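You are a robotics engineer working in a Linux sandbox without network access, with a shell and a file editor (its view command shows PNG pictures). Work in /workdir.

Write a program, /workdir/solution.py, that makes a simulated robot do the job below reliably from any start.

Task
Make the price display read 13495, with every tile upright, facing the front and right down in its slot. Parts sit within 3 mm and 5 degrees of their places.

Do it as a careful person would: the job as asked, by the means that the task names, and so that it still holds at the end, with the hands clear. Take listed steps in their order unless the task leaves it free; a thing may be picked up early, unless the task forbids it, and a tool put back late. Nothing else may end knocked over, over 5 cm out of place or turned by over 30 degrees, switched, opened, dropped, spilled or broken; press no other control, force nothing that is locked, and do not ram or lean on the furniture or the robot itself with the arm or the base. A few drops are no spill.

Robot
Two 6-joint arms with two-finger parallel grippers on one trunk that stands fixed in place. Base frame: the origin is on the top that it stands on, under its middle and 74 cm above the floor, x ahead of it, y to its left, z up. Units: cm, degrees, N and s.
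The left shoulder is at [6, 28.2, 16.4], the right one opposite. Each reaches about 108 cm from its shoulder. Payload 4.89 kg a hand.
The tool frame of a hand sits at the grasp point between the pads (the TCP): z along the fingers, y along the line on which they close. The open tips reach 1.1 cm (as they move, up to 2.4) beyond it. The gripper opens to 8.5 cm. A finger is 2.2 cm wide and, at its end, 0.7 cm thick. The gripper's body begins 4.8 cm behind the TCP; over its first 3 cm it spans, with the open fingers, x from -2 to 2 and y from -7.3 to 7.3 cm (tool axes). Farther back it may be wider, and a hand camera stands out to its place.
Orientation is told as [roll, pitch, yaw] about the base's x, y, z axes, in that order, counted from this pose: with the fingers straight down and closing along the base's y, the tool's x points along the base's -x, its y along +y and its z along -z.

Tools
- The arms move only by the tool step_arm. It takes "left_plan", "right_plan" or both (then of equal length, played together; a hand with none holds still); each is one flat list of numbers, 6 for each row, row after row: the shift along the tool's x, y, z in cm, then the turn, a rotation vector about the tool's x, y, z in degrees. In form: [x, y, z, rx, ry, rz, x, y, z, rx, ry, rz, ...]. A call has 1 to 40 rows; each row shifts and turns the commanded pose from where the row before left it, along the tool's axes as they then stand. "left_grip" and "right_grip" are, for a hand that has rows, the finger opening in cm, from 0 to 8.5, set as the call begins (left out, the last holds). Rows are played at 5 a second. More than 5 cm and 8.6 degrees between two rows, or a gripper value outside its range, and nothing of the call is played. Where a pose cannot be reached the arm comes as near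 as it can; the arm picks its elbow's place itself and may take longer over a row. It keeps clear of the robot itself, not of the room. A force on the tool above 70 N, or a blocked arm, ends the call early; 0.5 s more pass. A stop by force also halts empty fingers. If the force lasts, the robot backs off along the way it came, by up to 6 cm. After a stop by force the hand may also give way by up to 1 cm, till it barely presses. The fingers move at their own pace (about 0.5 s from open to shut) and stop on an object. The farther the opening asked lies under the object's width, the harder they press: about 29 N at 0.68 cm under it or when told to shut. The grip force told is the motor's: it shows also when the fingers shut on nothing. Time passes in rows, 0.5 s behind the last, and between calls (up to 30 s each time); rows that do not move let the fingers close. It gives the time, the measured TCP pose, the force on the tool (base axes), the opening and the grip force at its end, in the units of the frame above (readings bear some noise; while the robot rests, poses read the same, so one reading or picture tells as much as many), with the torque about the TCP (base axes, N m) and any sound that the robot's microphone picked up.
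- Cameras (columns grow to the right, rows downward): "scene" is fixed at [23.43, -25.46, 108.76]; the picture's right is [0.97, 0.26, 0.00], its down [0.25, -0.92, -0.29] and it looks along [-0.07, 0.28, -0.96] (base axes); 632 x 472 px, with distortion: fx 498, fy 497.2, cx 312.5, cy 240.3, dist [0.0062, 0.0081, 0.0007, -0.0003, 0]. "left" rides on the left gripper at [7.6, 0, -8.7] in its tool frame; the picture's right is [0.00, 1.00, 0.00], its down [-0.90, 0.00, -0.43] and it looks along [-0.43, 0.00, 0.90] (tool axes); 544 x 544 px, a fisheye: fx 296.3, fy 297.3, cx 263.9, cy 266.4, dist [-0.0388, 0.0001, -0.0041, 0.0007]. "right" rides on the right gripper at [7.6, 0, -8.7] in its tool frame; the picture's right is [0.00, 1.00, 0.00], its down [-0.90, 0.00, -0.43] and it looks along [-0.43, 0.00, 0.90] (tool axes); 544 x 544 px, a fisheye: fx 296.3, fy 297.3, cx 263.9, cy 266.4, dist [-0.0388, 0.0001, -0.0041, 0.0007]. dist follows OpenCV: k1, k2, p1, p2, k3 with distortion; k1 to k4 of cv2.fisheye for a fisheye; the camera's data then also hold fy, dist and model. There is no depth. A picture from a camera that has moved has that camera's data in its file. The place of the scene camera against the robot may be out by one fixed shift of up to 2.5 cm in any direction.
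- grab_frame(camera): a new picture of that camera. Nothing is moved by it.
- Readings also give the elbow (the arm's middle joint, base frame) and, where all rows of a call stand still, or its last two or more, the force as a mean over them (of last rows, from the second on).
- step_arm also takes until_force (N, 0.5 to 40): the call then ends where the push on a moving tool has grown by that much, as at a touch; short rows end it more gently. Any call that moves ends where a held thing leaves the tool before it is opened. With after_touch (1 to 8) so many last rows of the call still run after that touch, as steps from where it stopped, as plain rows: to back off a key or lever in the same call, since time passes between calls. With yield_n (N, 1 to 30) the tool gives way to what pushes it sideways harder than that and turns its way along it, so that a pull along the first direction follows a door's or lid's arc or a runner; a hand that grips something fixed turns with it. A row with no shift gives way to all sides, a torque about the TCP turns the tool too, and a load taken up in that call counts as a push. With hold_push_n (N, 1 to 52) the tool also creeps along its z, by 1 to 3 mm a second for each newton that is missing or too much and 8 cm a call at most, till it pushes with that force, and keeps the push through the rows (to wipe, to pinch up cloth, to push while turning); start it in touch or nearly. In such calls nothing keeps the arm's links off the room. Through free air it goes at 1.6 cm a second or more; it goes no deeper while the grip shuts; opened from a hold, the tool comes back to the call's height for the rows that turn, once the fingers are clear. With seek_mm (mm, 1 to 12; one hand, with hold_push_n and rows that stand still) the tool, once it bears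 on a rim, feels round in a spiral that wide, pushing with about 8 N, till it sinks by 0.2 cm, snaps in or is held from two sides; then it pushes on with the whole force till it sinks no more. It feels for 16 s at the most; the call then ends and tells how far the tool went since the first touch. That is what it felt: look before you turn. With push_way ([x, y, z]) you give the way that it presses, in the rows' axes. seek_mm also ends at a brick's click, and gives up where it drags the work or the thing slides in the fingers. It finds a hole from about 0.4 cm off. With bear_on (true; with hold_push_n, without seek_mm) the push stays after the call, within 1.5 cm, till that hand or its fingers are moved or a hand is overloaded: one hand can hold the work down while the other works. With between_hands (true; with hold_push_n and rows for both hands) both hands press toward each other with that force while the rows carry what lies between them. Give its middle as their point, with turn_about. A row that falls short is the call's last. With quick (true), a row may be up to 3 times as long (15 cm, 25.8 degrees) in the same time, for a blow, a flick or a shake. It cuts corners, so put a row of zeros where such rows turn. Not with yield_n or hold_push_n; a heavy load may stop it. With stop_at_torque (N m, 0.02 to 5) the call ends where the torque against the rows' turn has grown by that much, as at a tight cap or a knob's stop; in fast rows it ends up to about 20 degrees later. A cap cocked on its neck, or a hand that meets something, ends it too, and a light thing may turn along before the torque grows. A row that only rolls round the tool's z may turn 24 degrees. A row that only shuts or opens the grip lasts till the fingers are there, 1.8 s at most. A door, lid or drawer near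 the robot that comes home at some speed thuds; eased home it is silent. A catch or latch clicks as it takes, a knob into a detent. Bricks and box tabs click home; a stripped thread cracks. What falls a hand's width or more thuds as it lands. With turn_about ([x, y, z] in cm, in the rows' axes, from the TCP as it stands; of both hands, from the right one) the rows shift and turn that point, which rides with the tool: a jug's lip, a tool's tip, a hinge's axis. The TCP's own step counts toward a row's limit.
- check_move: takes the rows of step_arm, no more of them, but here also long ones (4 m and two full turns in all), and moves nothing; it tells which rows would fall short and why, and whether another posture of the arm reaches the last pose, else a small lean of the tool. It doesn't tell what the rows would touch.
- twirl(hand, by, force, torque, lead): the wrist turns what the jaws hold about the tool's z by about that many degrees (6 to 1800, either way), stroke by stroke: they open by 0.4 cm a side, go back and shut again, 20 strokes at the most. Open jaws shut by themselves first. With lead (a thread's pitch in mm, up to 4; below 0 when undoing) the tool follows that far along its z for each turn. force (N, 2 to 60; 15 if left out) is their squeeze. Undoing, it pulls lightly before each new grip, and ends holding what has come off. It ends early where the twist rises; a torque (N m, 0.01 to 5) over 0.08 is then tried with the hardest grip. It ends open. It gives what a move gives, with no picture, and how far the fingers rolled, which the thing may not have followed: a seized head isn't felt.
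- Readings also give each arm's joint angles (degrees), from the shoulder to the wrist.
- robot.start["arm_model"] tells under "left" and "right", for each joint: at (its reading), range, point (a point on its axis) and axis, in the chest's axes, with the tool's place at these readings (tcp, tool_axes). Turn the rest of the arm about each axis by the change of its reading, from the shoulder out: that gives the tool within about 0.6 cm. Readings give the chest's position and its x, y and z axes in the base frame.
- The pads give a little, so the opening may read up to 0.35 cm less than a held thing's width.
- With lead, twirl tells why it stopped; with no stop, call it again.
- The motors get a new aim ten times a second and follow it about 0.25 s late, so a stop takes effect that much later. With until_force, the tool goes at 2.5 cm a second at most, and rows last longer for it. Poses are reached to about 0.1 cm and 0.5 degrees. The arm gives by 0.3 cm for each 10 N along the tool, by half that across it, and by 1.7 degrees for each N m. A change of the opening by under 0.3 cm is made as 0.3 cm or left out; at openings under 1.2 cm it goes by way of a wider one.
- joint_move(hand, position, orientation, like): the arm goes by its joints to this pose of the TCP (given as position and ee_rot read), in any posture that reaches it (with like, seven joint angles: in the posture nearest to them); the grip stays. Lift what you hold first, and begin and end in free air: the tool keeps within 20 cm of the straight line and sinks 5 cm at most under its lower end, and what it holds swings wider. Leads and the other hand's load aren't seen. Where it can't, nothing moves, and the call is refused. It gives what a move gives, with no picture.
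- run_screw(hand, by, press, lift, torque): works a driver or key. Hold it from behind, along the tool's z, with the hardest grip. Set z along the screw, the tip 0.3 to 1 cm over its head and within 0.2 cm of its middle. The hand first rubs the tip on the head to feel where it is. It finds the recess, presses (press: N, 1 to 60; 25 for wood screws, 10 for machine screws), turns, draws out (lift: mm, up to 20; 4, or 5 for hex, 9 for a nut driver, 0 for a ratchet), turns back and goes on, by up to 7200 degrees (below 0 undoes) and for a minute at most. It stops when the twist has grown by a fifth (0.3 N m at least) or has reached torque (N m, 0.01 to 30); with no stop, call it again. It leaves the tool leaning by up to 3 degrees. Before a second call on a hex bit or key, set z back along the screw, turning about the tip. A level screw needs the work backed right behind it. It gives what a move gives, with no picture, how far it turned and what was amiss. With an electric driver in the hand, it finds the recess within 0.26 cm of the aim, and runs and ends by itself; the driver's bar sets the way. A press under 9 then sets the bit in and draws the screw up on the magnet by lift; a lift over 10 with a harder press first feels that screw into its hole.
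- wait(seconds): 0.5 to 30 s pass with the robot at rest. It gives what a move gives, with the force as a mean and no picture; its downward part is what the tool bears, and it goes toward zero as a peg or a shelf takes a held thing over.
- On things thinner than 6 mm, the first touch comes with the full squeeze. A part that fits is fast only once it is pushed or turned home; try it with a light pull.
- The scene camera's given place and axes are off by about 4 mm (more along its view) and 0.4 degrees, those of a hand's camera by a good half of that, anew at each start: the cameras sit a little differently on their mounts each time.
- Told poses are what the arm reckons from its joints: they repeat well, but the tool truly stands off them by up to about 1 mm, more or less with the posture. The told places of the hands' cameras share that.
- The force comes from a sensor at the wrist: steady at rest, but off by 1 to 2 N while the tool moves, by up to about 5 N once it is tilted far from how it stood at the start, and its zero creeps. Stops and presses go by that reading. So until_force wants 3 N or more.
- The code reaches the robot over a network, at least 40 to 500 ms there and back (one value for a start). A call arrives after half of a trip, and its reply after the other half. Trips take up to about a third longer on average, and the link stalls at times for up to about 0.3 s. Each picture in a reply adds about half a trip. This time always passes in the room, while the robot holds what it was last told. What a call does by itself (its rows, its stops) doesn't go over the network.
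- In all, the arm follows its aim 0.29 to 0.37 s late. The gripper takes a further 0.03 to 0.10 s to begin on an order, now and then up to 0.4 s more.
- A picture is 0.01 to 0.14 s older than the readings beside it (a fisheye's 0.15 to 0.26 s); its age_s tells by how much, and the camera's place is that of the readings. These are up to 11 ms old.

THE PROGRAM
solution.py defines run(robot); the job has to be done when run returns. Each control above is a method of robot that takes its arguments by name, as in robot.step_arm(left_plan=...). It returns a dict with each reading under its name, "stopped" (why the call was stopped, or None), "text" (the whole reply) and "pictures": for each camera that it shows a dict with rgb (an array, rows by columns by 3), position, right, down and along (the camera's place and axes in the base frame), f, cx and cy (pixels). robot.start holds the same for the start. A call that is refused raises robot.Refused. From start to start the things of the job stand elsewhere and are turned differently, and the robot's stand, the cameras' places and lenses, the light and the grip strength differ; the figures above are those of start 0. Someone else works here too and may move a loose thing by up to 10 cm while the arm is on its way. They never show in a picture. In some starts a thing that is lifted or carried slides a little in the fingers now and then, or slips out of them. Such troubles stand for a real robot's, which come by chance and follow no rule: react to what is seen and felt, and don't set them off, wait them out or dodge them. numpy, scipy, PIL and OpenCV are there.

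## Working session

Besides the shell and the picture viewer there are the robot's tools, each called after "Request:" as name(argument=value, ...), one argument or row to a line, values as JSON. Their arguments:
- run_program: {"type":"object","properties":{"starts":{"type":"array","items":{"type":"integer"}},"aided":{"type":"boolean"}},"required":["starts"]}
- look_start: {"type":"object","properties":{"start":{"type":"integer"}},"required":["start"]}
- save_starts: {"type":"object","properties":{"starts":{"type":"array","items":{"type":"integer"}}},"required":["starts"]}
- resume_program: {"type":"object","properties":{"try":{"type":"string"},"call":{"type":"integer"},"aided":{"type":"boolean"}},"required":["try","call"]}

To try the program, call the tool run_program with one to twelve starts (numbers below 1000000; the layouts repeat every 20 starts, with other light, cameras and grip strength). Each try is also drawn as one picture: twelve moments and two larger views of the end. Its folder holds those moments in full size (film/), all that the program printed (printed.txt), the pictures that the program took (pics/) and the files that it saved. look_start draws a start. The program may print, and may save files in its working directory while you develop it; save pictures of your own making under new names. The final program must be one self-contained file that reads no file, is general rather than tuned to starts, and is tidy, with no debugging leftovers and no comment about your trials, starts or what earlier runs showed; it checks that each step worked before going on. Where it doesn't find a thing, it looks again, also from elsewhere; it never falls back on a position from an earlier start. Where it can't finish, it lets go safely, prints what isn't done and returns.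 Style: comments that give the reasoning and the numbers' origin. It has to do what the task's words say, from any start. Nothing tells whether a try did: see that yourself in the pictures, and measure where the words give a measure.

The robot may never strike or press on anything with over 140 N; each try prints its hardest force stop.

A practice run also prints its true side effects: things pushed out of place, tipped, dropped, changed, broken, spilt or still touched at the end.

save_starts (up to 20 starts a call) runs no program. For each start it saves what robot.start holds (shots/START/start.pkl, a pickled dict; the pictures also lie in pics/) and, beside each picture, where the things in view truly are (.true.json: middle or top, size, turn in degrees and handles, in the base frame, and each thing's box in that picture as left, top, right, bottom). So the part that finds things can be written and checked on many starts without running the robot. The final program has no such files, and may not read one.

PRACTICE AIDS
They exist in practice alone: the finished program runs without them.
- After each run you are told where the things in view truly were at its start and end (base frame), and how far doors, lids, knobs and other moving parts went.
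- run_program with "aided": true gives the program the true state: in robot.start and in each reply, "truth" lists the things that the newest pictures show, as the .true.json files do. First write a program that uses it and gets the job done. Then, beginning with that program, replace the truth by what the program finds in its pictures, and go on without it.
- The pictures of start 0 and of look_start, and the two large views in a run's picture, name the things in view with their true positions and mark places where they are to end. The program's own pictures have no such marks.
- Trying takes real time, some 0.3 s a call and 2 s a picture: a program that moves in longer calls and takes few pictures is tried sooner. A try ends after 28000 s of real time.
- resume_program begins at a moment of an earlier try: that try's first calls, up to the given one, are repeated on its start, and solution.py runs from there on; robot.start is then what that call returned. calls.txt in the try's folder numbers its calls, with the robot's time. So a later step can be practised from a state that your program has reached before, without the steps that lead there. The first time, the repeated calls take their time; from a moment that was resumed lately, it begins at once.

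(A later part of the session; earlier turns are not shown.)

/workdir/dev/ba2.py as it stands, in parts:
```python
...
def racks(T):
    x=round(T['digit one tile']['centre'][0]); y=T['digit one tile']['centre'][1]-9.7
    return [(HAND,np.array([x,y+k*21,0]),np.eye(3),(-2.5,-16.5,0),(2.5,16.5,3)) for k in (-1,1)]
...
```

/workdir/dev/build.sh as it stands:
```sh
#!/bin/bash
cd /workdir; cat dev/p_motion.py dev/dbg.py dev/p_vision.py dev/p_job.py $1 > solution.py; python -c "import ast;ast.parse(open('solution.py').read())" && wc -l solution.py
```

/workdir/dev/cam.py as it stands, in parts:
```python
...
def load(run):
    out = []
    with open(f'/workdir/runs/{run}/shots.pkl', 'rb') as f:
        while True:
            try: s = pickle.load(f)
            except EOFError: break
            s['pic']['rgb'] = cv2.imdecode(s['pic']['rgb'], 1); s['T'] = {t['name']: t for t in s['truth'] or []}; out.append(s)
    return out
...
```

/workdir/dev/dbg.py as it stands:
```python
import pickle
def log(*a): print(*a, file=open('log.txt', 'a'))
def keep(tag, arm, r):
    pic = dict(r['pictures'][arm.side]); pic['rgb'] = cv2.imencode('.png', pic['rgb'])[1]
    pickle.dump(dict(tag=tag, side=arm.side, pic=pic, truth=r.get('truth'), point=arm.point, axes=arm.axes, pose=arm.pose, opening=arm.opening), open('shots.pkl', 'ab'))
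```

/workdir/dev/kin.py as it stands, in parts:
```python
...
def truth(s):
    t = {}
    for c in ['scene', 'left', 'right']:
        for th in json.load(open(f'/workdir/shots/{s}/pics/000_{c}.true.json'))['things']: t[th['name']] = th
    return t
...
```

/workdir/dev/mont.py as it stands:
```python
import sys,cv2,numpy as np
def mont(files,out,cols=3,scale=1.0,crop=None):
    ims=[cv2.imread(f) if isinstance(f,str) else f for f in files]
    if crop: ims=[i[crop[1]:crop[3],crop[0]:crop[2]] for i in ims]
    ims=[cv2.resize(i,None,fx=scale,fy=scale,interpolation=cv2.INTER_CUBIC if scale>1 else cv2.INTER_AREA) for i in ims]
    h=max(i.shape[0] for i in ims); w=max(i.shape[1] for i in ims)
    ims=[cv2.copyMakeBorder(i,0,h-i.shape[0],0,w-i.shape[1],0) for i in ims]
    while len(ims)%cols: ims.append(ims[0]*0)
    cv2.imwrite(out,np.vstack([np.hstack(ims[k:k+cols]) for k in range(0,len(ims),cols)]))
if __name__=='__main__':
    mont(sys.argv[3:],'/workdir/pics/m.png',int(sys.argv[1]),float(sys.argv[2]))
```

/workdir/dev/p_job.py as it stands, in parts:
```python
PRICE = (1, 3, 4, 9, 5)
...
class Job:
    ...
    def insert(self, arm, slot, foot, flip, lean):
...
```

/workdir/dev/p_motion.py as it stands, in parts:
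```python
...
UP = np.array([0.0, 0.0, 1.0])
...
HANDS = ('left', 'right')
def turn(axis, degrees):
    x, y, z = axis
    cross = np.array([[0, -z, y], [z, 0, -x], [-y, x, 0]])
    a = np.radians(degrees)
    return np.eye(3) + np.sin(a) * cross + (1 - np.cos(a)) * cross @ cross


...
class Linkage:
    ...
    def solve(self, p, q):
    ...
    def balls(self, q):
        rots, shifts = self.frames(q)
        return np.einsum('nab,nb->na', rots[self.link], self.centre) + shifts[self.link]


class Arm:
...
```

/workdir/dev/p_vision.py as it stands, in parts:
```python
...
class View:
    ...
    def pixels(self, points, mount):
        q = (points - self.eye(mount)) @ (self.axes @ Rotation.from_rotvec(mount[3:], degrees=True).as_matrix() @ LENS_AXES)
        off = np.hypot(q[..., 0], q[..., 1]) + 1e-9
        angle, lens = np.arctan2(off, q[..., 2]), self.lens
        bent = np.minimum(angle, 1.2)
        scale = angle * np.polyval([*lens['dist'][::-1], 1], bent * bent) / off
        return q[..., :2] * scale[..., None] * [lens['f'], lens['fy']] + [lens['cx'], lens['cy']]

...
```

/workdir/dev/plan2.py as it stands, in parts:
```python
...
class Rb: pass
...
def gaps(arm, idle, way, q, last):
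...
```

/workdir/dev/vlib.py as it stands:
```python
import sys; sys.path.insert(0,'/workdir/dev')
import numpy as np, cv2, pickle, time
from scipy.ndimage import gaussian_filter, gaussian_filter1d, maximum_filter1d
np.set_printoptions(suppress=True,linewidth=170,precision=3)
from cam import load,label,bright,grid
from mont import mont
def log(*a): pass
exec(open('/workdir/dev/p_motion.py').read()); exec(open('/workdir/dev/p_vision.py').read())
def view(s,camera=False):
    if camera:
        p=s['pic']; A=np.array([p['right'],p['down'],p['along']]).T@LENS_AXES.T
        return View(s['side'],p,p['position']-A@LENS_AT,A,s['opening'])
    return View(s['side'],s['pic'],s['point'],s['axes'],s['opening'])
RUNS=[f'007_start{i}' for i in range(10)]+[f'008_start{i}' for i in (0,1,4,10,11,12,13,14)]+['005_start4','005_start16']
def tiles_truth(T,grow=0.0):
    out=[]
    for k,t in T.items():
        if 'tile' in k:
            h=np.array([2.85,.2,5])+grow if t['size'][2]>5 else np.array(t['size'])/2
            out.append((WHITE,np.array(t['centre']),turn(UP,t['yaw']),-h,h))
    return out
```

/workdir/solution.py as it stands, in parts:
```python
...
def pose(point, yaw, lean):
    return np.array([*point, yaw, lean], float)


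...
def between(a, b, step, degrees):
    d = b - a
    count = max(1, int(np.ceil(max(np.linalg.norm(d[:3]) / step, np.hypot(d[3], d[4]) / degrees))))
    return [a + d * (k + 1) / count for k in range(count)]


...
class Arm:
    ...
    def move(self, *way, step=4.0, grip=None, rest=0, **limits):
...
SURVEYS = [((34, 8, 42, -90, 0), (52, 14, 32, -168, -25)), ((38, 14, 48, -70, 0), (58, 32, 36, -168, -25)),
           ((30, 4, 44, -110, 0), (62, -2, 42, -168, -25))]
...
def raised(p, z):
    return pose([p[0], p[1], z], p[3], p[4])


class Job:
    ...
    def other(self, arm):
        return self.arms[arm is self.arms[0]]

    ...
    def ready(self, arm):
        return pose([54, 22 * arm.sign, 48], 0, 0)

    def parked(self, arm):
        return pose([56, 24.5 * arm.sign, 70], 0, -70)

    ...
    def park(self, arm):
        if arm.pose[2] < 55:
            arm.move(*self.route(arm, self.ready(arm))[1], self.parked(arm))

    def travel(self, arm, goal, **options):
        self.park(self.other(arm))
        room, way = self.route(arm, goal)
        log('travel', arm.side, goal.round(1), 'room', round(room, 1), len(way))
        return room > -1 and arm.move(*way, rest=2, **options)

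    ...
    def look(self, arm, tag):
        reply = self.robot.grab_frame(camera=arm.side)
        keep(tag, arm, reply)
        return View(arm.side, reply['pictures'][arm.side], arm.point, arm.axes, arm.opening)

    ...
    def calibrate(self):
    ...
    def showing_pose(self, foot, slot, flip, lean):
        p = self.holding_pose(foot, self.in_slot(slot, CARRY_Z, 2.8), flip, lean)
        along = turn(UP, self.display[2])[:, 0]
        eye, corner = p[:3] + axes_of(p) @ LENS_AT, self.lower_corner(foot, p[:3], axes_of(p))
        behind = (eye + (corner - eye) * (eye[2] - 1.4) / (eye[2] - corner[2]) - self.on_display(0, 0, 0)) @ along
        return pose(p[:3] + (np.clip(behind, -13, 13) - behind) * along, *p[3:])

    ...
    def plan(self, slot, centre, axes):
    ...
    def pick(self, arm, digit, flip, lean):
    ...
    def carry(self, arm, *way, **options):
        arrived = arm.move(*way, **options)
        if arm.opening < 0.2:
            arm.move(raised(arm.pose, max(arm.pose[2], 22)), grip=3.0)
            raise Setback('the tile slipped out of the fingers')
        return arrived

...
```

```bash
cd /workdir; cat > dev/t_hover.py <<'E'
from vlib import *
import glob
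names={1:'one',3:'three',4:'four',9:'nine',5:'five'}; PRICE=(1,3,4,9,5)
rows=[]
for d in sorted(sum([glob.glob(f'/workdir/runs/{r}_start*') for r in sys.argv[1:]],[])):
    S=load(d.split('/')[-1]); last=None
    for s in S:
        if s['tag']=='inspect': ins=s
        if s['tag']!='hover': continue
        D=s['T'].get('price display'); 
        if not D: continue
        A=turn(UP,D['yaw']-90)
        for slot,dg in enumerate(PRICE):
            t=s['T'].get(f'digit {names[dg]} tile')
            if t and t['centre'][2]>15:
                e=A.T@(np.array(t['centre'])-D['centre'])-[0.2,-9.95+6.3*slot,0]
                cam=np.sign(s['axes'][:,0]@A[:,1])
                rows.append((s['side']=='left',cam,s['pose'][4],slot,e[0],e[1],t['centre'][2]-5-13.6,last==slot,t['size'][0],int(d.split('start')[1])))
                last=slot
R=np.array(rows,float); F=R[R[:,7]==0]
for lean in (0,-15,-30):
    for cam in (1,-1):
        m=(np.abs(F[:,2]-lean)<3)&(F[:,1]==cam)
        if m.any(): print(lean,cam,m.sum(),'n',F[m,4].mean().round(2),F[m,4].std().round(2),'u',F[m,5].mean().round(2),F[m,5].std().round(2),'z',F[m,6].mean().round(2),F[m,6].std().round(2))
for slot in range(5):
    m=F[:,3]==slot; print(slot,F[m,4].mean().round(2),F[m,5].mean().round(2),F[m,5].std().round(2))
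for i,r in enumerate(R):
    if r[7] or (i+1<len(R) and R[i+1,7]) or abs(r[5])>.17 or abs(r[4])>.15: print(r.round(2))
E
cd dev; python t_hover.py 009 010; grep BLOCKED ../runs/010_start*/log.txt
```

```text
0 1 23 n 0.07 0.07 u 0.16 0.12 z 0.24 0.3
0 -1 26 n 0.04 0.08 u -0.07 0.1 z 0.0 0.28
-15 -1 16 n 0.04 0.11 u -0.09 0.09 z -0.1 0.13
-30 -1 9 n 0.04 0.09 u -0.07 0.09 z -0.12 0.06
0 0.05 0.04 0.12
1 0.07 0.01 0.13
2 0.03 0.06 0.18
3 0.04 -0.13 0.12
4 0.05 -0.01 0.1
[ 1.   -1.    0.    0.   -0.02  0.18 -0.5   0.    5.7  10.  ]
[  0.    -1.   -30.     1.    -0.    -0.19   0.     0.     5.7   10.  ]
[ 1.   -1.    0.    0.    0.15 -0.09 -0.1   0.    5.7   3.  ]
[  1.    -1.   -30.     1.     0.16  -0.13  -0.1    0.     5.7    3.  ]
[ 0.    1.    0.    2.   -0.03  0.29  0.4   0.    5.7   3.  ]
[  1.    -1.   -15.     4.     0.21  -0.15  -0.1    0.     5.7    3.  ]
[ 1.    1.    0.    4.    0.17  0.07  0.3   0.    5.7  13.  ]
[ 0.    1.    0.    2.    0.05  0.23  0.4   0.    5.7  17.  ]
[ 0.    1.    0.    2.   -0.03  0.11 -0.2   1.    5.7  17.  ]
[ 0.    1.    0.    3.    0.13 -0.19 -0.9   0.    5.7  17.  ]
[ 0.    1.    0.    2.   -0.01  0.33  0.4   0.    5.7  18.  ]
[ 0.   -1.    0.    3.    0.19 -0.2   0.2   0.    5.7  19.  ]
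[  0.    -1.   -15.     4.     0.24  -0.08  -0.1    0.     5.7   19.  ]
[ 1.    1.    0.    0.    0.06  0.32  0.3   0.    5.7  20.  ]
[  0.    -1.   -30.     1.     0.01   0.09  -0.1    0.     5.7   20.  ]
[  0.    -1.   -30.     1.    -0.07   0.3   -0.4    1.     5.7   20.  ]
[  0.    -1.   -30.     1.    -0.05   0.4   -0.2    1.     5.7   20.  ]
[  0.    -1.   -30.     1.     0.02   0.19   0.     1.     5.7   20.  ]
[ 0.   -1.    0.    3.   -0.09 -0.28  0.7   0.    5.7  20.  ]
[ 0.   -1.    0.    3.   -0.05 -0.25  0.5   0.    5.7  21.  ]
[ 0.    1.    0.    2.    0.1   0.24  0.2   0.    5.7  22.  ]
[  1.    -1.   -15.     4.     0.16  -0.04  -0.2    0.     5.7   22.  ]
[ 1.    1.    0.    1.    0.06  0.32  0.7   0.    5.7  25.  ]
[ 0.    1.    0.    2.    0.14  0.3   0.4   0.    5.7  25.  ]
[ 0.    1.    0.    2.    0.07  0.18 -0.1   1.    5.7  25.  ]
[ 1.    1.    0.    4.    0.03  0.2   0.4   0.    5.7  25.  ]
[ 1.    1.    0.    0.    0.16 -0.02  0.2   0.    5.7  26.  ]
[ 1.    1.    0.    1.    0.17  0.06  0.2   0.    5.7  26.  ]
[  0.    -1.   -30.     1.     0.13  -0.18  -0.2    0.     5.7   29.  ]
[  0.    -1.   -15.     3.     0.01  -0.24   0.1    0.     5.7   29.  ]
[ 0.    1.    0.    2.   -0.05  0.25  0.5   0.    5.7  31.  ]
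[  0.    -1.   -15.     3.    -0.04  -0.25   0.2    0.     5.7   31.  ]
[  0.    -1.   -15.     4.    -0.2    0.07  -0.2    0.     5.7   31.  ]
../runs/010_start17/log.txt:BLOCKED 2 (0, 0) error -0.57 [-0.2  0.4 -0.1]
../runs/010_start20/log.txt:BLOCKED 1 (0, 0) error -0.18 [-0.9  0.5  2.2]
../runs/010_start20/log.txt:BLOCKED 1 (0, 0) error 0.11 [-1.6  0.7  2.9]
../runs/010_start20/log.txt:BLOCKED 1 (0, 0.15) error 0.27 [-0.6  1.6  3.2]
../runs/010_start25/log.txt:BLOCKED 2 (0, 0) error -0.59 [ 0.3 -2.   1. ]
```

```bash
cd /workdir; cat > dev/t_hover2.py <<'E'
from vlib import *
import glob,re
names={1:'one',3:'three',4:'four',9:'nine',5:'five'}; PRICE=(1,3,4,9,5)
rows=[]
num=lambda t:np.array([float(v) for v in re.findall(r'-?\d+\.?\d*(?:e[-+]\d+)?',t)])
for d in sorted(sum([glob.glob(f'/workdir/runs/{r}_start*') for r in sys.argv[1:]],[])):
    S=load(d.split('/')[-1]); txt=open(d+'/log.txt').read()
    cal=num(txt.split('calibrated')[1].split(']')[0])
    L=txt.split('calibrated')[1].split('\n')
    fits=[num(l.split('] [')[1].split(']')[0]) for l in L if l.startswith('refit')]
    insp=[num(l.split('[')[1].split(']')[0]) for l in L if l.startswith('inspect')]
    drops=[float(l.split()[1]) for l in L if l.startswith('drop')]
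    SS=[s for s in S if s['tag'] in('front','hover','read','inspect')]
    if len([s for s in SS if s['tag']!='inspect'])!=len(fits): print('skip',d); continue
    read=cal[:3]; last=None
    for s in SS:
        if s['tag']=='inspect': ins=insp.pop(0); insT=s['T']; continue
        f=fits.pop(0)
        if s['tag']=='read': read=f
        if s['tag']=='front': drop=drops.pop(0)
        if s['tag']!='hover': continue
        D=s['T'].get('price display'); A=turn(UP,f[2]-90)
        for slot,dg in enumerate(PRICE):
            t=s['T'].get(f'digit {names[dg]} tile')
            if t and t['centre'][2]>15 and last!=slot:
                e=A.T@(np.array(t['centre'])-D['centre'])-[0.2,-9.95+6.3*slot,0]
                cam=np.sign(s['axes'][:,0]@A[:,1]); u=A[:2,1]; t0=insT[f'digit {names[dg]} tile']['centre']
                ty=np.round(t0[1]*2-0.5)/2+0.25
                rows.append((s['side']=='left',cam,s['pose'][4],slot,e[0],e[1],t['centre'][2]-5-13.6,(f-read)[:2]@u,(f[:2]-D['centre'][:2])@u,(read[:2]-D['centre'][:2])@u,(cal[:2]-D['centre'][:2])@u,ins[1]-ty,drop,int(d.split('start')[1])))
                last=slot
R=np.array(rows,float); c=R[:,1]
print('n',R[:,4].mean(),R[:,4].std())
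for nm,v in dict(u_err=R[:,5],local_minus_read=R[:,7],local=R[:,8],read=R[:,9],cal=R[:,10],inspect=R[:,11],with_read=R[:,5]-R[:,7],with_cal=R[:,5]-R[:,8]+R[:,10],drop=R[:,12]).items():
    print(f'{nm:18s} mean {v.mean():.3f} std {v.std():.3f} | toward cam: mean {(v*c).mean():.3f} std {(v*c).std():.3f} |',[(round((v*c)[m].mean(),2)) for m in (R[:,2]>-5,(R[:,2]<-5)&(R[:,2]>-20),R[:,2]<-20)])
np.save('/tmp/R.npy',R)
E
cd dev; python t_hover2.py 009 010
```

```text
n 0.04626842009129868 0.06899166096533559
u_err              mean -0.003 std 0.149 | toward cam: mean 0.101 std 0.110 | [np.float64(0.11), np.float64(0.09), np.float64(0.07)]
local_minus_read   mean -0.032 std 0.085 | toward cam: mean 0.033 std 0.084 | [np.float64(0.01), np.float64(0.05), np.float64(0.12)]
local              mean -0.042 std 0.069 | toward cam: mean 0.048 std 0.066 | [np.float64(0.03), np.float64(0.08), np.float64(0.11)]
read               mean -0.011 std 0.055 | toward cam: mean 0.015 std 0.054 | [np.float64(0.01), np.float64(0.03), np.float64(-0.01)]
cal                mean -0.012 std 0.025 | toward cam: mean 0.005 std 0.028 | [np.float64(0.0), np.float64(0.01), np.float64(0.01)]
inspect            mean -0.009 std 0.050 | toward cam: mean -0.003 std 0.051 | [np.float64(-0.02), np.float64(0.01), np.float64(0.05)]
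with_read          mean 0.028 std 0.157 | toward cam: mean 0.068 std 0.144 | [np.float64(0.1), np.float64(0.04), np.float64(-0.05)]
with_cal           mean 0.027 std 0.131 | toward cam: mean 0.059 std 0.120 | [np.float64(0.09), np.float64(0.01), np.float64(-0.03)]
drop               mean 0.057 std 0.324 | toward cam: mean 0.114 std 0.308 | [np.float64(0.13), np.float64(0.05), np.float64(0.13)]
```

```bash
cd /workdir; grep -B6 'SETBACK the tile slipped' runs/010_start13/log.txt | cut -c1-220; grep -l -i 'leaves\|left the\|slip' runs/00[78]_*/log.txt runs/00[78]*/printed.txt 2>/dev/null; for f in runs/007_start0 runs/007_start1 runs/008_start0 runs/008_start1 runs/008_start11; do echo == $f; grep -B3 'op 0.0\|op -0.0' $f/log.txt | cut -c1-200 | head -12; done
```

```text
move left [ 23.99 -31.71  16.   -89.61 -15.59] -> [ 23.99 -31.72  16.01] [0.3, -15.4, -89.6] F [-0.1  0.5 -0.2] op 3.0 t 207.5   
move left [ 23.99 -31.71  10.11 -89.61 -15.59] -> [ 23.99 -31.72  10.01] [0.1, -15.8, -89.6] F [-0.4 -0.1  0.4] op 3.0 t 210.6   
move left [ 23.99 -31.71  10.11 -89.61 -15.59] -> [ 23.99 -31.71  10.03] [0.1, -15.8, -89.6] F [-0.4  0.4  0.3] op 0.41 t 212.3   
move left [ 23.99 -31.71  12.61 -89.61 -15.59] -> [ 24.01 -31.68  12.57] [0.1, -15.7, -89.6] F [-0.1 -0.2 -0.9] op 0.41 t 213.5   
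move left [ 16.44   5.71  27.23 -92.3  -15.  ] -> [ 24.   -31.63  23.45] [0.1, -15.8, -89.6] F [ 0.   0.3 -0.4] op 0.0 t 214.9 stopped in row 4 (left hand): the held thing left the tool;   
move left [ 23.99 -31.71  23.45 -89.61 -15.59] -> [ 24.01 -31.64  23.44] [0.1, -15.7, -89.6] F [-0.2  0.6 -1. ] op 3.0 t 216.0   
SETBACK the tile slipped out of the fingers
runs/007_start0/log.txt
runs/007_start1/log.txt
runs/008_start11/log.txt
runs/007_start0/printed.txt
runs/007_start1/printed.txt
runs/007_start4/printed.txt
runs/007_start9/printed.txt
== runs/007_start0
move right [34.  14.7 11.  90.   0. ] -> [33.97 14.66 10.99] [-0.1, 0.1, 90.0] F [-0.1 -0.1  0.2] op 3.0 t 49.9   
move right [34.  14.7 11.  90.   0. ] -> [33.98 14.66 11.02] [-0.1, 0.1, 90.0] F [ 0.3 -0.6  0.8] op 0.4 t 51.4   
move right [34.  14.7 14.  90.   0. ] -> [34.   14.66 14.03] [-0.1, 0.1, 90.0] F [ 0.2 -0.6 -0.7] op 0.4 t 53.1   
move right [34.  14.7 27.  90.   0. ] -> [34.   14.66 27.05] [-0.1, 0.1, 90.0] F [ 0.1 -0.2  0.1] op 0.0 t 54.7 stopped in row 7 (right hand): the held thing left the tool; the commanded pose is now t
   inhand lift0 [-0.18 -0.26 21.25] 4 90.0 [5.7, 0.4, 10.0] [34.3, 14.8, 5.8] op 0.0
move right [20.05 -5.51 27.   98.    0.  ] -> [20.08 -5.49 27.07] [-0.2, 0.2, 97.8] F [ 0.6 -0.2 -0.2] op 0.0 t 57.8   
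   inhand front0 [-18.25 -16.77  21.27] 4 90.0 [5.7, 0.4, 10.0] [34.3, 14.8, 5.8] op 0.0
== runs/007_start1
move left [ 34.    41.68  11.2   90.   -15.  ] -> [34.04 41.67 11.23] [0.0, -15.0, 89.9] F [-0.9 -0.9  0.6] op 2.99 t 86.6   
move left [ 34.    41.68  11.2   90.   -15.  ] -> [34.03 41.67 11.23] [0.0, -15.0, 89.9] F [-0.8 -0.7  0.6] op 0.41 t 88.1   
move left [ 34.    41.68  14.2   90.   -15.  ] -> [34.05 41.67 14.17] [0.0, -15.0, 89.9] F [-0.4 -0.4 -0.6] op 0.41 t 89.9   
move left [ 34.    41.68  27.    90.   -15.  ] -> [34.02 41.65 25.01] [-0.2, -14.9, 89.9] F [-0.3 -0.9  0. ] op 0.0 t 91.4 stopped in row 5 (left hand): the held thing left the tool; the commanded pos
   inhand lift1 [ 4.41  0.09 18.71] 0 90.0 [5.7, 0.4, 10.0] [34.0, 42.2, 5.8] op 0.0
move left [ 26.86   3.41  27.    91.   -15.  ] -> [26.76  3.36 27.07] [-0.2, -15.1, 90.9] F [-0.5 -0.4  0.3] op 0.0 t 95.3   
   inhand front1 [-31.84  -7.74  30.65] 0 90.0 [5.7, 0.4, 10.0] [34.0, 42.2, 5.8] op 0.0
move left [47.  24.5 56.   0.   0. ] -> [46.92 24.56 55.99] [-0.2, -0.2, -0.1] F [-0.4 -0.6 -0.3] op 0.0 t 98.9   
== runs/008_start0
== runs/008_start1
== runs/008_start11
move right [ 39.  -17.3   9.9  90.    0. ] -> [ 39.11 -17.3    9.96] [0.4, 0.1, 90.2] F [-0.9  1.1  1. ] op 0.4 t 154.2   
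move right [ 39.  -17.3  26.   90.    0. ] -> [ 39.12 -17.26  26.05] [0.3, 0.1, 90.3] F [-1.   0.5 -0.9] op 0.4 t 157.5   
   inhand lift3 [-0.07 -0.    4.15] 0 90.0 [5.7, 0.4, 10.0] [39.1, -17.2, 21.9] op 0.4
move right [24.83 25.71 26.   93.    0.  ] -> [33.28  0.23 26.04] [-0.3, 0.1, 91.2] F [0.  1.5 0.5] op 0.0 t 159.4 stopped in row 7 (right hand): the held thing left the tool; the commanded pose is no
   inhand front3 [ 6.38  5.25 25.82] 90 83.0 [5.7, 0.4, 10.0] [28.3, -6.3, 0.2] op 0.0
--
move right [ 39.    39.18  16.    90.   -15.  ] -> [38.98 39.22 15.95] [-0.3, -14.9, 89.9] F [0.4 1.  0.6] op 3.0 t 168.3   
move right [ 39.    39.18  10.1   90.   -15.  ] -> [39.01 39.25 10.05] [-0.2, -14.9, 89.9] F [0.  0.7 0.8] op 3.0 t 170.2   
move right [ 39.    39.18  10.1   90.   -15.  ] -> [39.02 39.25 10.04] [-0.2, -14.9, 89.9] F [-0.3  0.6  0.8] op 0.4 t 171.7   
move right [ 39.    39.18  26.    90.   -15.  ] -> [38.99 39.23 19.05] [-0.3, -15.0, 89.9] F [ 0.2  0.3 -0.1] op 0.0 t 173.5 stopped in row 7 (right hand): the held thing left the tool; the commanded 
   inhand lift4 [ 2.88  0.06 12.95] 0 90.0 [5.7, 0.4, 10.0] [39.0, 39.8, 5.8] op 0.0
--
```

```bash
cd /workdir
cat > dev/e_drop.py <<'E'

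def run(robot):
    job = Job(robot)
    rng = np.random.default_rng(int(abs(robot.start['left_position'][0]) * 100))
    for arm in sorted(job.arms, key=lambda arm: arm.point[1] * arm.sign):
        arm.move(job.ready(arm), job.parked(arm))
    job.calibrate()
    for slot in rng.permutation(5):
        digit = PRICE[slot]
        try:
            arm, flip, lean, inspect = job.plan(slot, *job.racked[digit])
            if not (job.travel(arm, inspect, grip=3.0) and job.inspect(arm, digit)): continue
            foot = job.pick(arm, digit, flip, lean)
            show = job.showing_pose(foot, slot, flip, lean)
            job.carry(arm, raised(arm.pose, arm.pose[2] + 2.5), step=1.0)
            top = raised(arm.pose, show[2])
            way = between(arm.pose, top, 3, 8) + between(top, show, 3, 8)
            k = rng.integers(3, len(way) - 1)
            job.carry(arm, *way[:k], step=3.1)
            at = arm.point.copy()
            arm.move(*way[k:k + 3], step=3.1, grip=1.0, rest=3)
            log('DROP', digit, at, k, len(way))
            del job.racked[digit]
            for a in (arm, job.other(arm)):
                for dx, dy, yaw in ((-4, 12, -90), (-4, -12, 90)):
                    if job.travel(a, pose([job.racks[0] + dx, at[1] + dy * a.sign, 32], yaw * a.sign, 0), grip=8.5):
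                        job.look(a, f'lost{digit}')
                break
        except Setback as why:
            log('SETBACK', why)
    for arm in job.arms:
        job.park(arm)
    for arm in job.arms:
        for x, y, yaw in ((-4, 24, -90), (-4, 0, -90), (-4, -10, 90), (-8, 12, 0), (8, 12, -165)):
            if job.travel(arm, pose([job.racks[0] + x, job.racks[1] + y * arm.sign, 34], yaw * arm.sign, 0), grip=8.5):
                job.look(arm, 'all')
E
cp solution.py dev/sol_010.py; dev/build.sh dev/e_drop.py
```

```text
824 solution.py
```

Request:
run_program(
  starts=[2,3,6,7,13,15,18,29],
  aided=true,
)

```text
start 2: the program ran to its end; ended at 281 s after 112 calls; force stops 0; side effects: none; picture: runs/011_start2/film.png
truly, at the start (base frame, cm): price display middle [20.3, 4.8, 6.2], turned 94.0 degrees; digit one tile middle [33.8, 19.7, 5.8], turned 90.0 degrees; digit three tile middle [34.2, 42.2, 5.8], turned 90.0 degrees; digit four tile middle [34.2, -7.3, 5.8], turned 90.0 degrees; digit nine tile middle [34.2, -22.3, 5.8], turned 90.0 degrees; digit five tile middle [33.8, 34.7, 5.8], turned 90.0 degrees; digit seven tile middle [33.8, 0.3, 5.8], turned 90.0 degrees; digit two tile middle [34.2, -14.8, 5.8], turned 90.0 degrees; digit eight tile middle [33.8, 27.2, 5.8], turned 90.0 degrees
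truly, at the end (base frame, cm): price display middle [20.3, 4.8, 6.2], turned 94.0 degrees; digit one tile middle [29.8, 20.8, 2.9], turned 94.0 degrees; digit three tile middle [26.6, 7.0, 2.4], turned 10.0 degrees; digit four tile middle [33.7, -7.2, 5.8], turned 90.0 degrees; digit nine tile middle [29.4, 6.8, 2.5], turned 89.0 degrees; digit five tile middle [31.5, 22.8, 2.9], turned 89.0 degrees; digit seven tile middle [34.0, 0.2, 5.8], turned 90.0 degrees; digit two tile middle [34.2, -14.8, 5.8], turned 90.0 degrees; digit eight tile middle [33.8, 27.2, 5.8], turned 90.0 degrees

start 3: the program ran to its end; ended at 266 s after 113 calls; force stops 0; side effects: none; picture: runs/011_start3/film.png
truly, at the start (base frame, cm): price display middle [18.3, 3.1, 6.2], turned 103.0 degrees; digit one tile middle [33.8, 14.7, 5.8], turned 90.0 degrees; digit three tile middle [34.2, 37.2, 5.8], turned 90.0 degrees; digit four tile middle [34.2, -12.3, 5.8], turned 90.0 degrees; digit nine tile middle [34.2, -27.3, 5.8], turned 90.0 degrees; digit five tile middle [33.8, 29.7, 5.8], turned 90.0 degrees; digit seven tile middle [33.8, -4.7, 5.8], turned 90.0 degrees; digit two tile middle [34.2, -19.8, 5.8], turned 90.0 degrees; digit eight tile middle [33.8, 22.2, 5.8], turned 90.0 degrees
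truly, at the end (base frame, cm): price display middle [18.3, 3.1, 6.2], turned 103.0 degrees; digit one tile middle [34.0, 13.9, 6.6], turned 90.0 degrees; digit three tile middle [34.0, 36.3, 6.7], turned 90.0 degrees; digit four tile middle [29.3, -0.8, 2.7], turned 97.0 degrees; digit nine tile middle [27.0, 8.2, 1.0], turned 100.0 degrees; digit five tile middle [21.6, 20.1, 1.3], turned 96.0 degrees; digit seven tile middle [34.3, -4.7, 5.8], turned 90.0 degrees; digit two tile middle [34.2, -19.8, 5.8], turned 90.0 degrees; digit eight tile middle [33.8, 22.2, 5.8], turned 90.0 degrees

start 6: the program ran to its end; ended at 279 s after 115 calls; force stops 0; side effects: none; picture: runs/011_start6/film.png
truly, at the start (base frame, cm): price display middle [28.9, 1.5, 6.2], turned 81.0 degrees; digit one tile middle [43.8, 14.8, 5.8], turned 90.0 degrees; digit three tile middle [44.2, 37.3, 5.8], turned 90.0 degrees; digit four tile middle [44.2, -12.2, 5.8], turned 90.0 degrees; digit nine tile middle [44.2, -27.2, 5.8], turned 90.0 degrees; digit five tile middle [43.8, 29.8, 5.8], turned 90.0 degrees; digit two tile middle [44.2, -19.7, 5.8], turned 90.0 degrees; digit seven tile middle [43.8, -4.7, 5.8], turned 90.0 degrees; digit eight tile middle [43.8, 22.3, 5.8], turned 90.0 degrees
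truly, at the end (base frame, cm): price display middle [28.9, 1.5, 6.2], turned 81.0 degrees; digit one tile middle [42.6, 12.7, 7.8], turned 89.0 degrees; digit three tile middle [35.2, -0.9, 2.9], turned 88.0 degrees; digit four tile middle [44.2, -12.2, 5.8], turned 90.0 degrees; digit nine tile middle [51.0, -34.5, 0.2], turned -45.0 degrees; digit five tile middle [42.1, 23.8, 4.6], turned 90.0 degrees; digit seven tile middle [43.8, -4.7, 5.8], turned 90.0 degrees; digit two tile middle [44.2, -19.7, 5.8], turned 90.0 degrees; digit eight tile middle [44.3, 22.2, 5.8], turned 90.0 degrees

start 7: the program ran to its end; ended at 276 s after 115 calls; force stops 0; side effects: none; picture: runs/011_start7/film.png
truly, at the start (base frame, cm): price display middle [23.8, 1.9, 6.2], turned 76.0 degrees; digit one tile middle [38.8, 9.7, 5.8], turned 90.0 degrees; digit three tile middle [39.2, 32.2, 5.8], turned 90.0 degrees; digit four tile middle [39.2, -17.3, 5.8], turned 90.0 degrees; digit nine tile middle [39.2, -32.3, 5.8], turned 90.0 degrees; digit five tile middle [38.8, 24.7, 5.8], turned 90.0 degrees; digit seven tile middle [38.8, -9.7, 5.8], turned 90.0 degrees; digit two tile middle [39.2, -24.8, 5.8], turned 90.0 degrees; digit eight tile middle [38.8, 17.2, 5.8], turned 90.0 degrees
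truly, at the end (base frame, cm): price display middle [23.8, 1.9, 6.2], turned 76.0 degrees; digit one tile middle [38.7, 12.3, 6.4], turned 86.0 degrees; digit three tile middle [36.3, 20.6, 4.3], turned 94.0 degrees; digit four tile middle [31.1, -19.1, 0.2], turned 156.0 degrees; digit nine tile middle [33.3, -4.4, 1.8], turned 70.0 degrees; digit five tile middle [39.3, 24.8, 5.8], turned 90.0 degrees; digit seven tile middle [39.3, -9.8, 5.8], turned 90.0 degrees; digit two tile middle [39.2, -24.8, 5.8], turned 90.0 degrees; digit eight tile middle [39.3, 17.2, 5.8], turned 90.0 degrees

start 13: the program ran to its end; ended at 256 s after 112 calls; force stops 0; side effects: none; picture: runs/011_start13/film.png
truly, at the start (base frame, cm): price display middle [13.2, -3.4, 6.2], turned 88.0 degrees; digit one tile middle [23.8, 9.7, 5.8], turned 90.0 degrees; digit three tile middle [24.2, 32.2, 5.8], turned 90.0 degrees; digit four tile middle [24.2, -17.3, 5.8], turned 90.0 degrees; digit nine tile middle [24.2, -32.3, 5.8], turned 90.0 degrees; digit five tile middle [23.8, 24.7, 5.8], turned 90.0 degrees; digit two tile middle [24.2, -24.8, 5.8], turned 90.0 degrees; digit seven tile middle [23.8, -9.7, 5.8], turned 90.0 degrees
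truly, at the end (base frame, cm): price display middle [13.2, -3.4, 6.2], turned 88.0 degrees; digit one tile middle [19.2, 9.0, 2.3], turned 1.0 degrees; digit three tile middle [28.1, 0.3, 0.2], turned 93.0 degrees; digit four tile middle [17.8, 5.5, 3.4], turned -82.0 degrees; digit nine tile middle [16.3, -30.8, 0.2], turned 87.0 degrees; digit five tile middle [24.0, 24.8, 5.8], turned 90.0 degrees; digit seven tile middle [23.8, -9.7, 5.8], turned 90.0 degrees; digit two tile middle [24.2, -24.8, 5.8], turned 90.0 degrees; digit eight tile middle [23.7, 17.2, 5.8], turned 90.0 degrees

start 15: the program ran to its end; ended at 332 s after 117 calls; force stops 0; side effects: none; picture: runs/011_start15/film.png
truly, at the start (base frame, cm): price display middle [22.5, 6.3, 6.2], turned 83.0 degrees; digit one tile middle [33.8, 14.7, 5.8], turned 90.0 degrees; digit three tile middle [34.2, 37.2, 5.8], turned 90.0 degrees; digit four tile middle [34.2, -12.3, 5.8], turned 90.0 degrees; digit nine tile middle [34.2, -27.3, 5.8], turned 90.0 degrees; digit five tile middle [33.8, 29.7, 5.8], turned 90.0 degrees; digit two tile middle [34.2, -19.8, 5.8], turned 90.0 degrees; digit eight tile middle [33.8, 22.2, 5.8], turned 90.0 degrees; digit seven tile middle [33.8, -4.7, 5.8], turned 90.0 degrees
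truly, at the end (base frame, cm): price display middle [22.5, 6.3, 6.2], turned 83.0 degrees; digit one tile middle [27.4, 8.7, 3.3], turned 78.0 degrees; digit three tile middle [32.4, 37.7, 5.7], turned -88.0 degrees; digit four tile middle [28.3, -5.8, 1.3], turned -173.0 degrees; digit nine tile middle [29.6, 2.1, 1.7], turned -12.0 degrees; digit five tile middle [32.0, 23.6, 4.6], turned 86.0 degrees; digit seven tile middle [34.2, -4.7, 5.8], turned 90.0 degrees; digit two tile middle [34.2, -19.8, 5.8], turned 90.0 degrees; digit eight tile middle [34.3, 22.2, 5.8], turned 90.0 degrees

start 18: the program ran to its end; ended at 321 s after 116 calls; force stops 0; side effects: none; picture: runs/011_start18/film.png
truly, at the start (base frame, cm): price display middle [28.0, 5.6, 6.2], turned 80.0 degrees; digit one tile middle [43.8, 14.7, 5.8], turned 90.0 degrees; digit three tile middle [44.2, 37.2, 5.8], turned 90.0 degrees; digit four tile middle [44.2, -12.3, 5.8], turned 90.0 degrees; digit nine tile middle [44.2, -27.3, 5.8], turned 90.0 degrees; digit five tile middle [43.8, 29.7, 5.8], turned 90.0 degrees; digit eight tile middle [43.8, 22.2, 5.8], turned 90.0 degrees; digit two tile middle [44.2, -19.8, 5.8], turned 90.0 degrees; digit seven tile middle [43.8, -4.7, 5.8], turned 90.0 degrees
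truly, at the end (base frame, cm): price display middle [28.0, 5.6, 6.2], turned 80.0 degrees; digit one tile middle [44.0, 14.8, 5.8], turned 90.0 degrees; digit three tile middle [26.2, 29.6, 1.0], turned -162.0 degrees; digit four tile middle [44.1, -11.3, 6.8], turned 90.0 degrees; digit nine tile middle [37.9, -26.4, 1.8], turned 108.0 degrees; digit five tile middle [39.2, 22.5, 1.6], turned 0.0 degrees; digit seven tile middle [43.8, -4.8, 5.8], turned 90.0 degrees; digit two tile middle [44.2, -19.8, 5.8], turned 90.0 degrees; digit eight tile middle [44.3, 22.2, 5.8], turned 90.0 degrees

start 29: the program ran to its end; ended at 243 s after 107 calls; force stops 0; side effects: none; picture: runs/011_start29/film.png
truly, at the start (base frame, cm): price display middle [15.3, 7.1, 6.2], turned 94.0 degrees; digit one tile middle [28.8, 19.8, 5.8], turned 90.0 degrees; digit three tile middle [29.2, 42.3, 5.8], turned 90.0 degrees; digit four tile middle [29.2, -7.2, 5.8], turned 90.0 degrees; digit nine tile middle [29.2, -22.2, 5.8], turned 90.0 degrees; digit five tile middle [28.8, 34.8, 5.8], turned 90.0 degrees; digit eight tile middle [28.8, 27.3, 5.8], turned 90.0 degrees; digit seven tile middle [28.8, 0.3, 5.8], turned 90.0 degrees; digit two tile middle [29.2, -14.7, 5.8], turned 90.0 degrees
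truly, at the end (base frame, cm): price display middle [15.3, 7.1, 6.2], turned 94.0 degrees; digit one tile middle [24.8, 3.6, 3.5], turned 92.0 degrees; digit three tile middle [23.8, 26.4, 2.2], turned 94.0 degrees; digit four tile middle [25.3, 3.2, 3.4], turned 90.0 degrees; digit nine tile middle [26.9, 8.6, 0.2], turned 84.0 degrees; digit five tile middle [24.6, 22.7, 2.2], turned 76.0 degrees; digit seven tile middle [29.3, 0.2, 5.8], turned 90.0 degrees; digit two tile middle [29.2, -14.7, 5.8], turned 90.0 degrees; digit eight tile middle [29.3, 27.3, 5.8], turned 90.0 degrees
```

```bash
cd /workdir/dev; cat > /tmp/a.py <<'E'
import sys; sys.path.insert(0,'/workdir/dev')
from vlib import *
names={1:'one',3:'three',4:'four',9:'nine',5:'five'}
ims=[]
for st in (2,3,6,7,13,15,18,29):
    S=load(f'011_start{st}'); done=set()
    for s in S:
        if s['tag'].startswith('lost'):
            t=s['T'].get(f"digit {names[int(s['tag'][4])]} tile")
            if t is None or s['tag'] in done: continue
            done.add(s['tag'])
            if not ims: print(t)
            v=view(s); c=v.pixels(np.array(t['centre']),np.zeros(6))
            im=cv2.getRectSubPix(s['pic']['rgb'],(200,200),tuple(map(float,c)))[...,::-1].copy()
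            if s['pose'][3]>0: im=im[::-1,::-1].copy()
            cv2.putText(im,f"{st}/{s['tag'][4]} z{t['centre'][2]} t{t.get('tilt')}",(2,12),0,0.45,(0,255,255)); ims.append(im)
while len(ims)%8: ims.append(ims[0]*0)
cv2.imwrite('/tmp/m.png',np.vstack([np.hstack(ims[i:i+8]) for i in range(0,len(ims),8)]))
E
python /tmp/a.py
```

```text
{'name': 'digit nine tile', 'centre': [29.4, 6.7, 2.5], 'size': [5.7, 0.4, 10.0], 'yaw': 80.0, 'tilt': 79, 'foot_top_z': [1.4, 3.6]}
```

View /tmp/m.png

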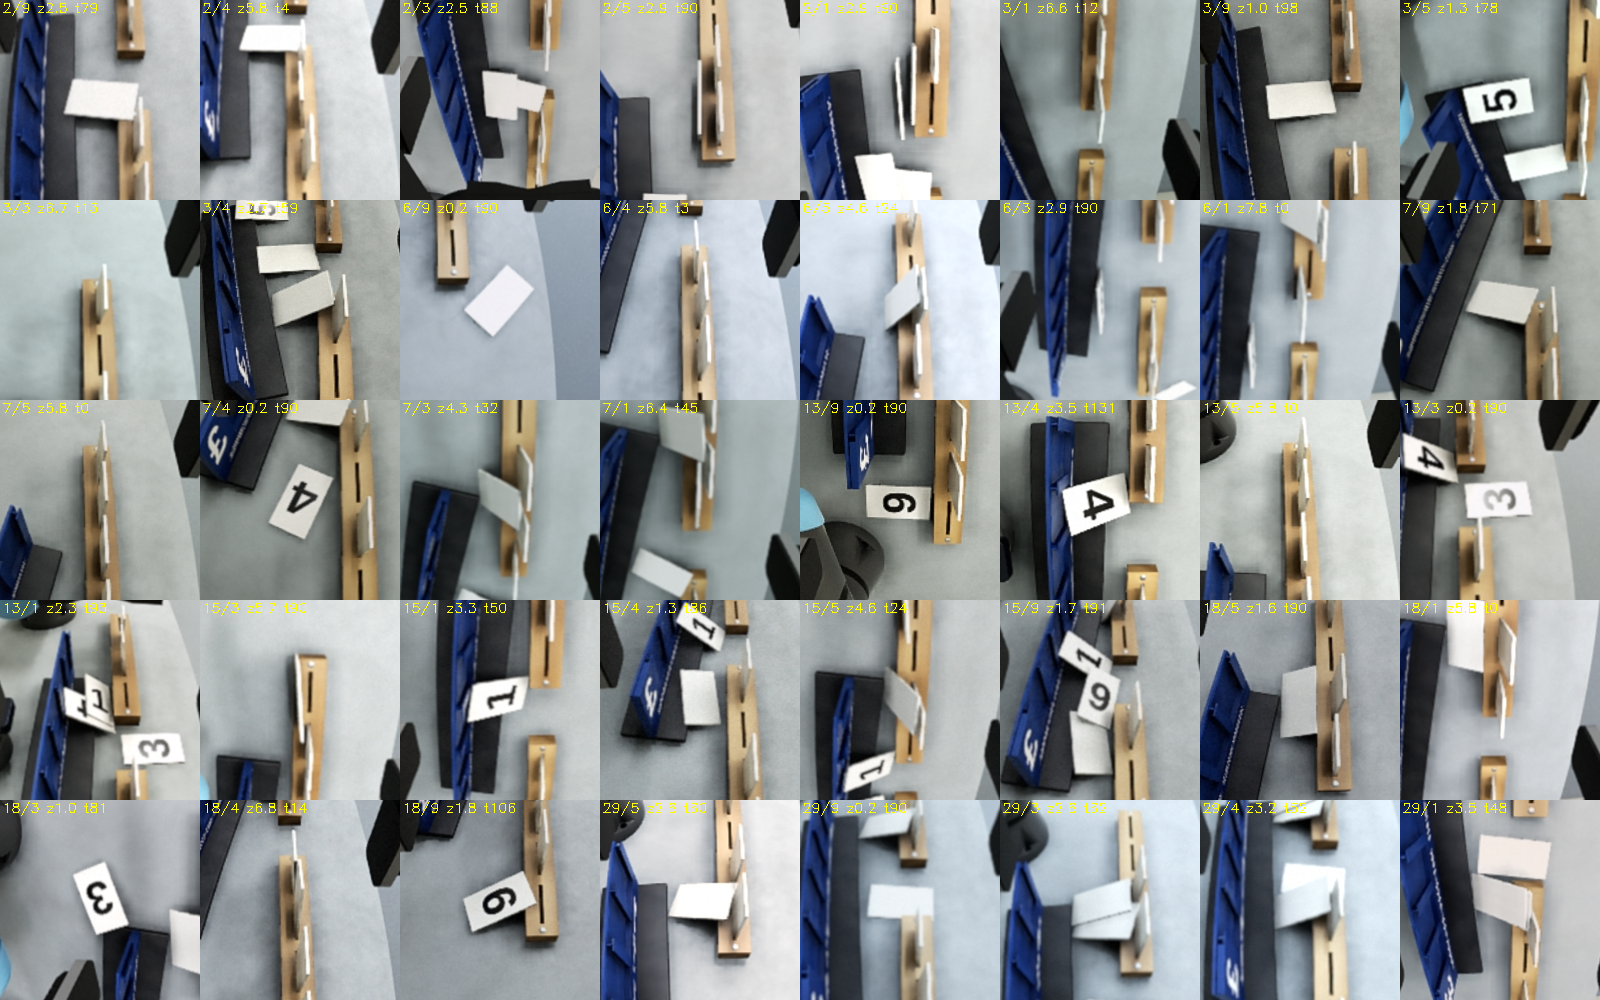

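```bash
cd /workdir/dev
python - <<'E'
src=open('plan2.py').read().split("for st in range(20):")[0]
exec(src)
for cand in [(52,14,32,-168,-25),(58,32,36,-168,-25),(56,28,34,-155,-25),(58,24,36,-160,-25),(56,30,34,-150,-20),(62,-2,42,-168,-25),(58,2,40,-170,-25),(58,6,40,-172,-20),(38,14,48,-70,0),(30,4,44,-110,0)]:
  out=[]
  for st in range(20):
    rb=Rb(); rb.start=pickle.load(open(f'/workdir/shots/{st}/start.pkl','rb')); T=truth(st)
    arms=[Arm(rb,h) for h in HANDS]
    d=T['price display']; c=np.array(d['centre'])*[1,1,0]; yaw=d['yaw']
    RX=round(T['digit one tile']['centre'][0]); RY=T['digit one tile']['centre'][1]-9.7
    ready=lambda a:pose([54,22*a.sign,48],0,0); park=lambda a:pose([56,24.5*a.sign,70],0,-70)
    for a in arms:
        a.qr=a.linkage.solve(ready(a),a.joints); a.qp=a.linkage.solve(park(a),a.qr)
    for a in arms:
        o=arms[a.side=='left']; idle=(o.linkage.balls(o.qp),o.linkage.radius)
        g,q=gaps(a,idle,[pose([cand[0],cand[1]*a.sign,cand[2]],cand[3]*a.sign,cand[4])],a.qr,ready(a)); out.append(g)
  out=np.array(out); print(cand, 'left',out[0::2].min(0).round(1),'right',out[1::2].min(0).round(1),None if q is None else q.round())
E
python - <<'E'
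import pickle,numpy as np
s=pickle.load(open('/workdir/shots/0/start.pkl','rb')); print(s['arm_model']['left']['range'])
E
```

```text
(52, 14, 32, -168, -25) left [ 1.2 23.7 28.3 15.3 15.7 22.6] right [ 1.  23.7 28.3 15.3 15.7 78.1] [  12.   16.   73.   66.   80. -158.]
(58, 32, 36, -168, -25) left [-99. -99. -99. -99. -99. -99.] right [-99. -99. -99. -99. -99. -99.] None
(56, 28, 34, -155, -25) left [-1.7 23.7 32.3 15.5 17.3 18.1] right [-1.8 23.7 32.3 15.4 17.3 86.6] [  -4.   14.   73.   63.   81. -160.]
(58, 24, 36, -160, -25) left [-0.9 23.7 31.7 15.4 17.2 20.9] right [-1.  23.7 31.7 15.4 17.2 86. ] [   1.   19.   63.   59.   81. -161.]
(56, 30, 34, -150, -20) left [-1.9 23.7 32.5 15.5 17.4 17.5] right [-2.  23.7 32.5 15.5 17.4 86.8] [  -6.   10.   77.   69.   82. -157.]
(62, -2, 42, -168, -25) left [-99. -99. -99. -99. -99. -99.] right [-99. -99. -99. -99. -99. -99.] None
(58, 2, 40, -170, -25) left [ 2.2 23.7 16.8 15.3 13.3 23.2] right [ 2.  23.7 16.8 15.3 13.3 66. ] [  21.   39.   27.   44.   77. -151.]
(58, 6, 40, -172, -20) left [ 2.  23.7 19.2 15.3 13.9 23.2] right [ 1.8 23.7 19.2 15.3 13.9 69.8] [  19.   31.   40.   53.   81. -154.]
(38, 14, 48, -70, 0) left [ 2.4 23.8 24.9 15.3  7.5 20.2] right [ 2.2 23.8 24.9 15.3  7.5 79.5] [ 23.  -9.  78.  69.  90. -47.]
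(30, 4, 44, -110, 0) left [ 2.7 23.8 14.  15.3  5.4 19.2] right [ 2.5 23.8 14.  15.3  5.3 69.5] [ 40.  -7.  83.  76.  90. -70.]
[[-170.0, 170.0], [-95.0, 112.0], [0.0, 0.0], [2.0, 164.0], [-66.0, 273.0], [-170.0, 170.0], [-175.0, 175.0]]
```

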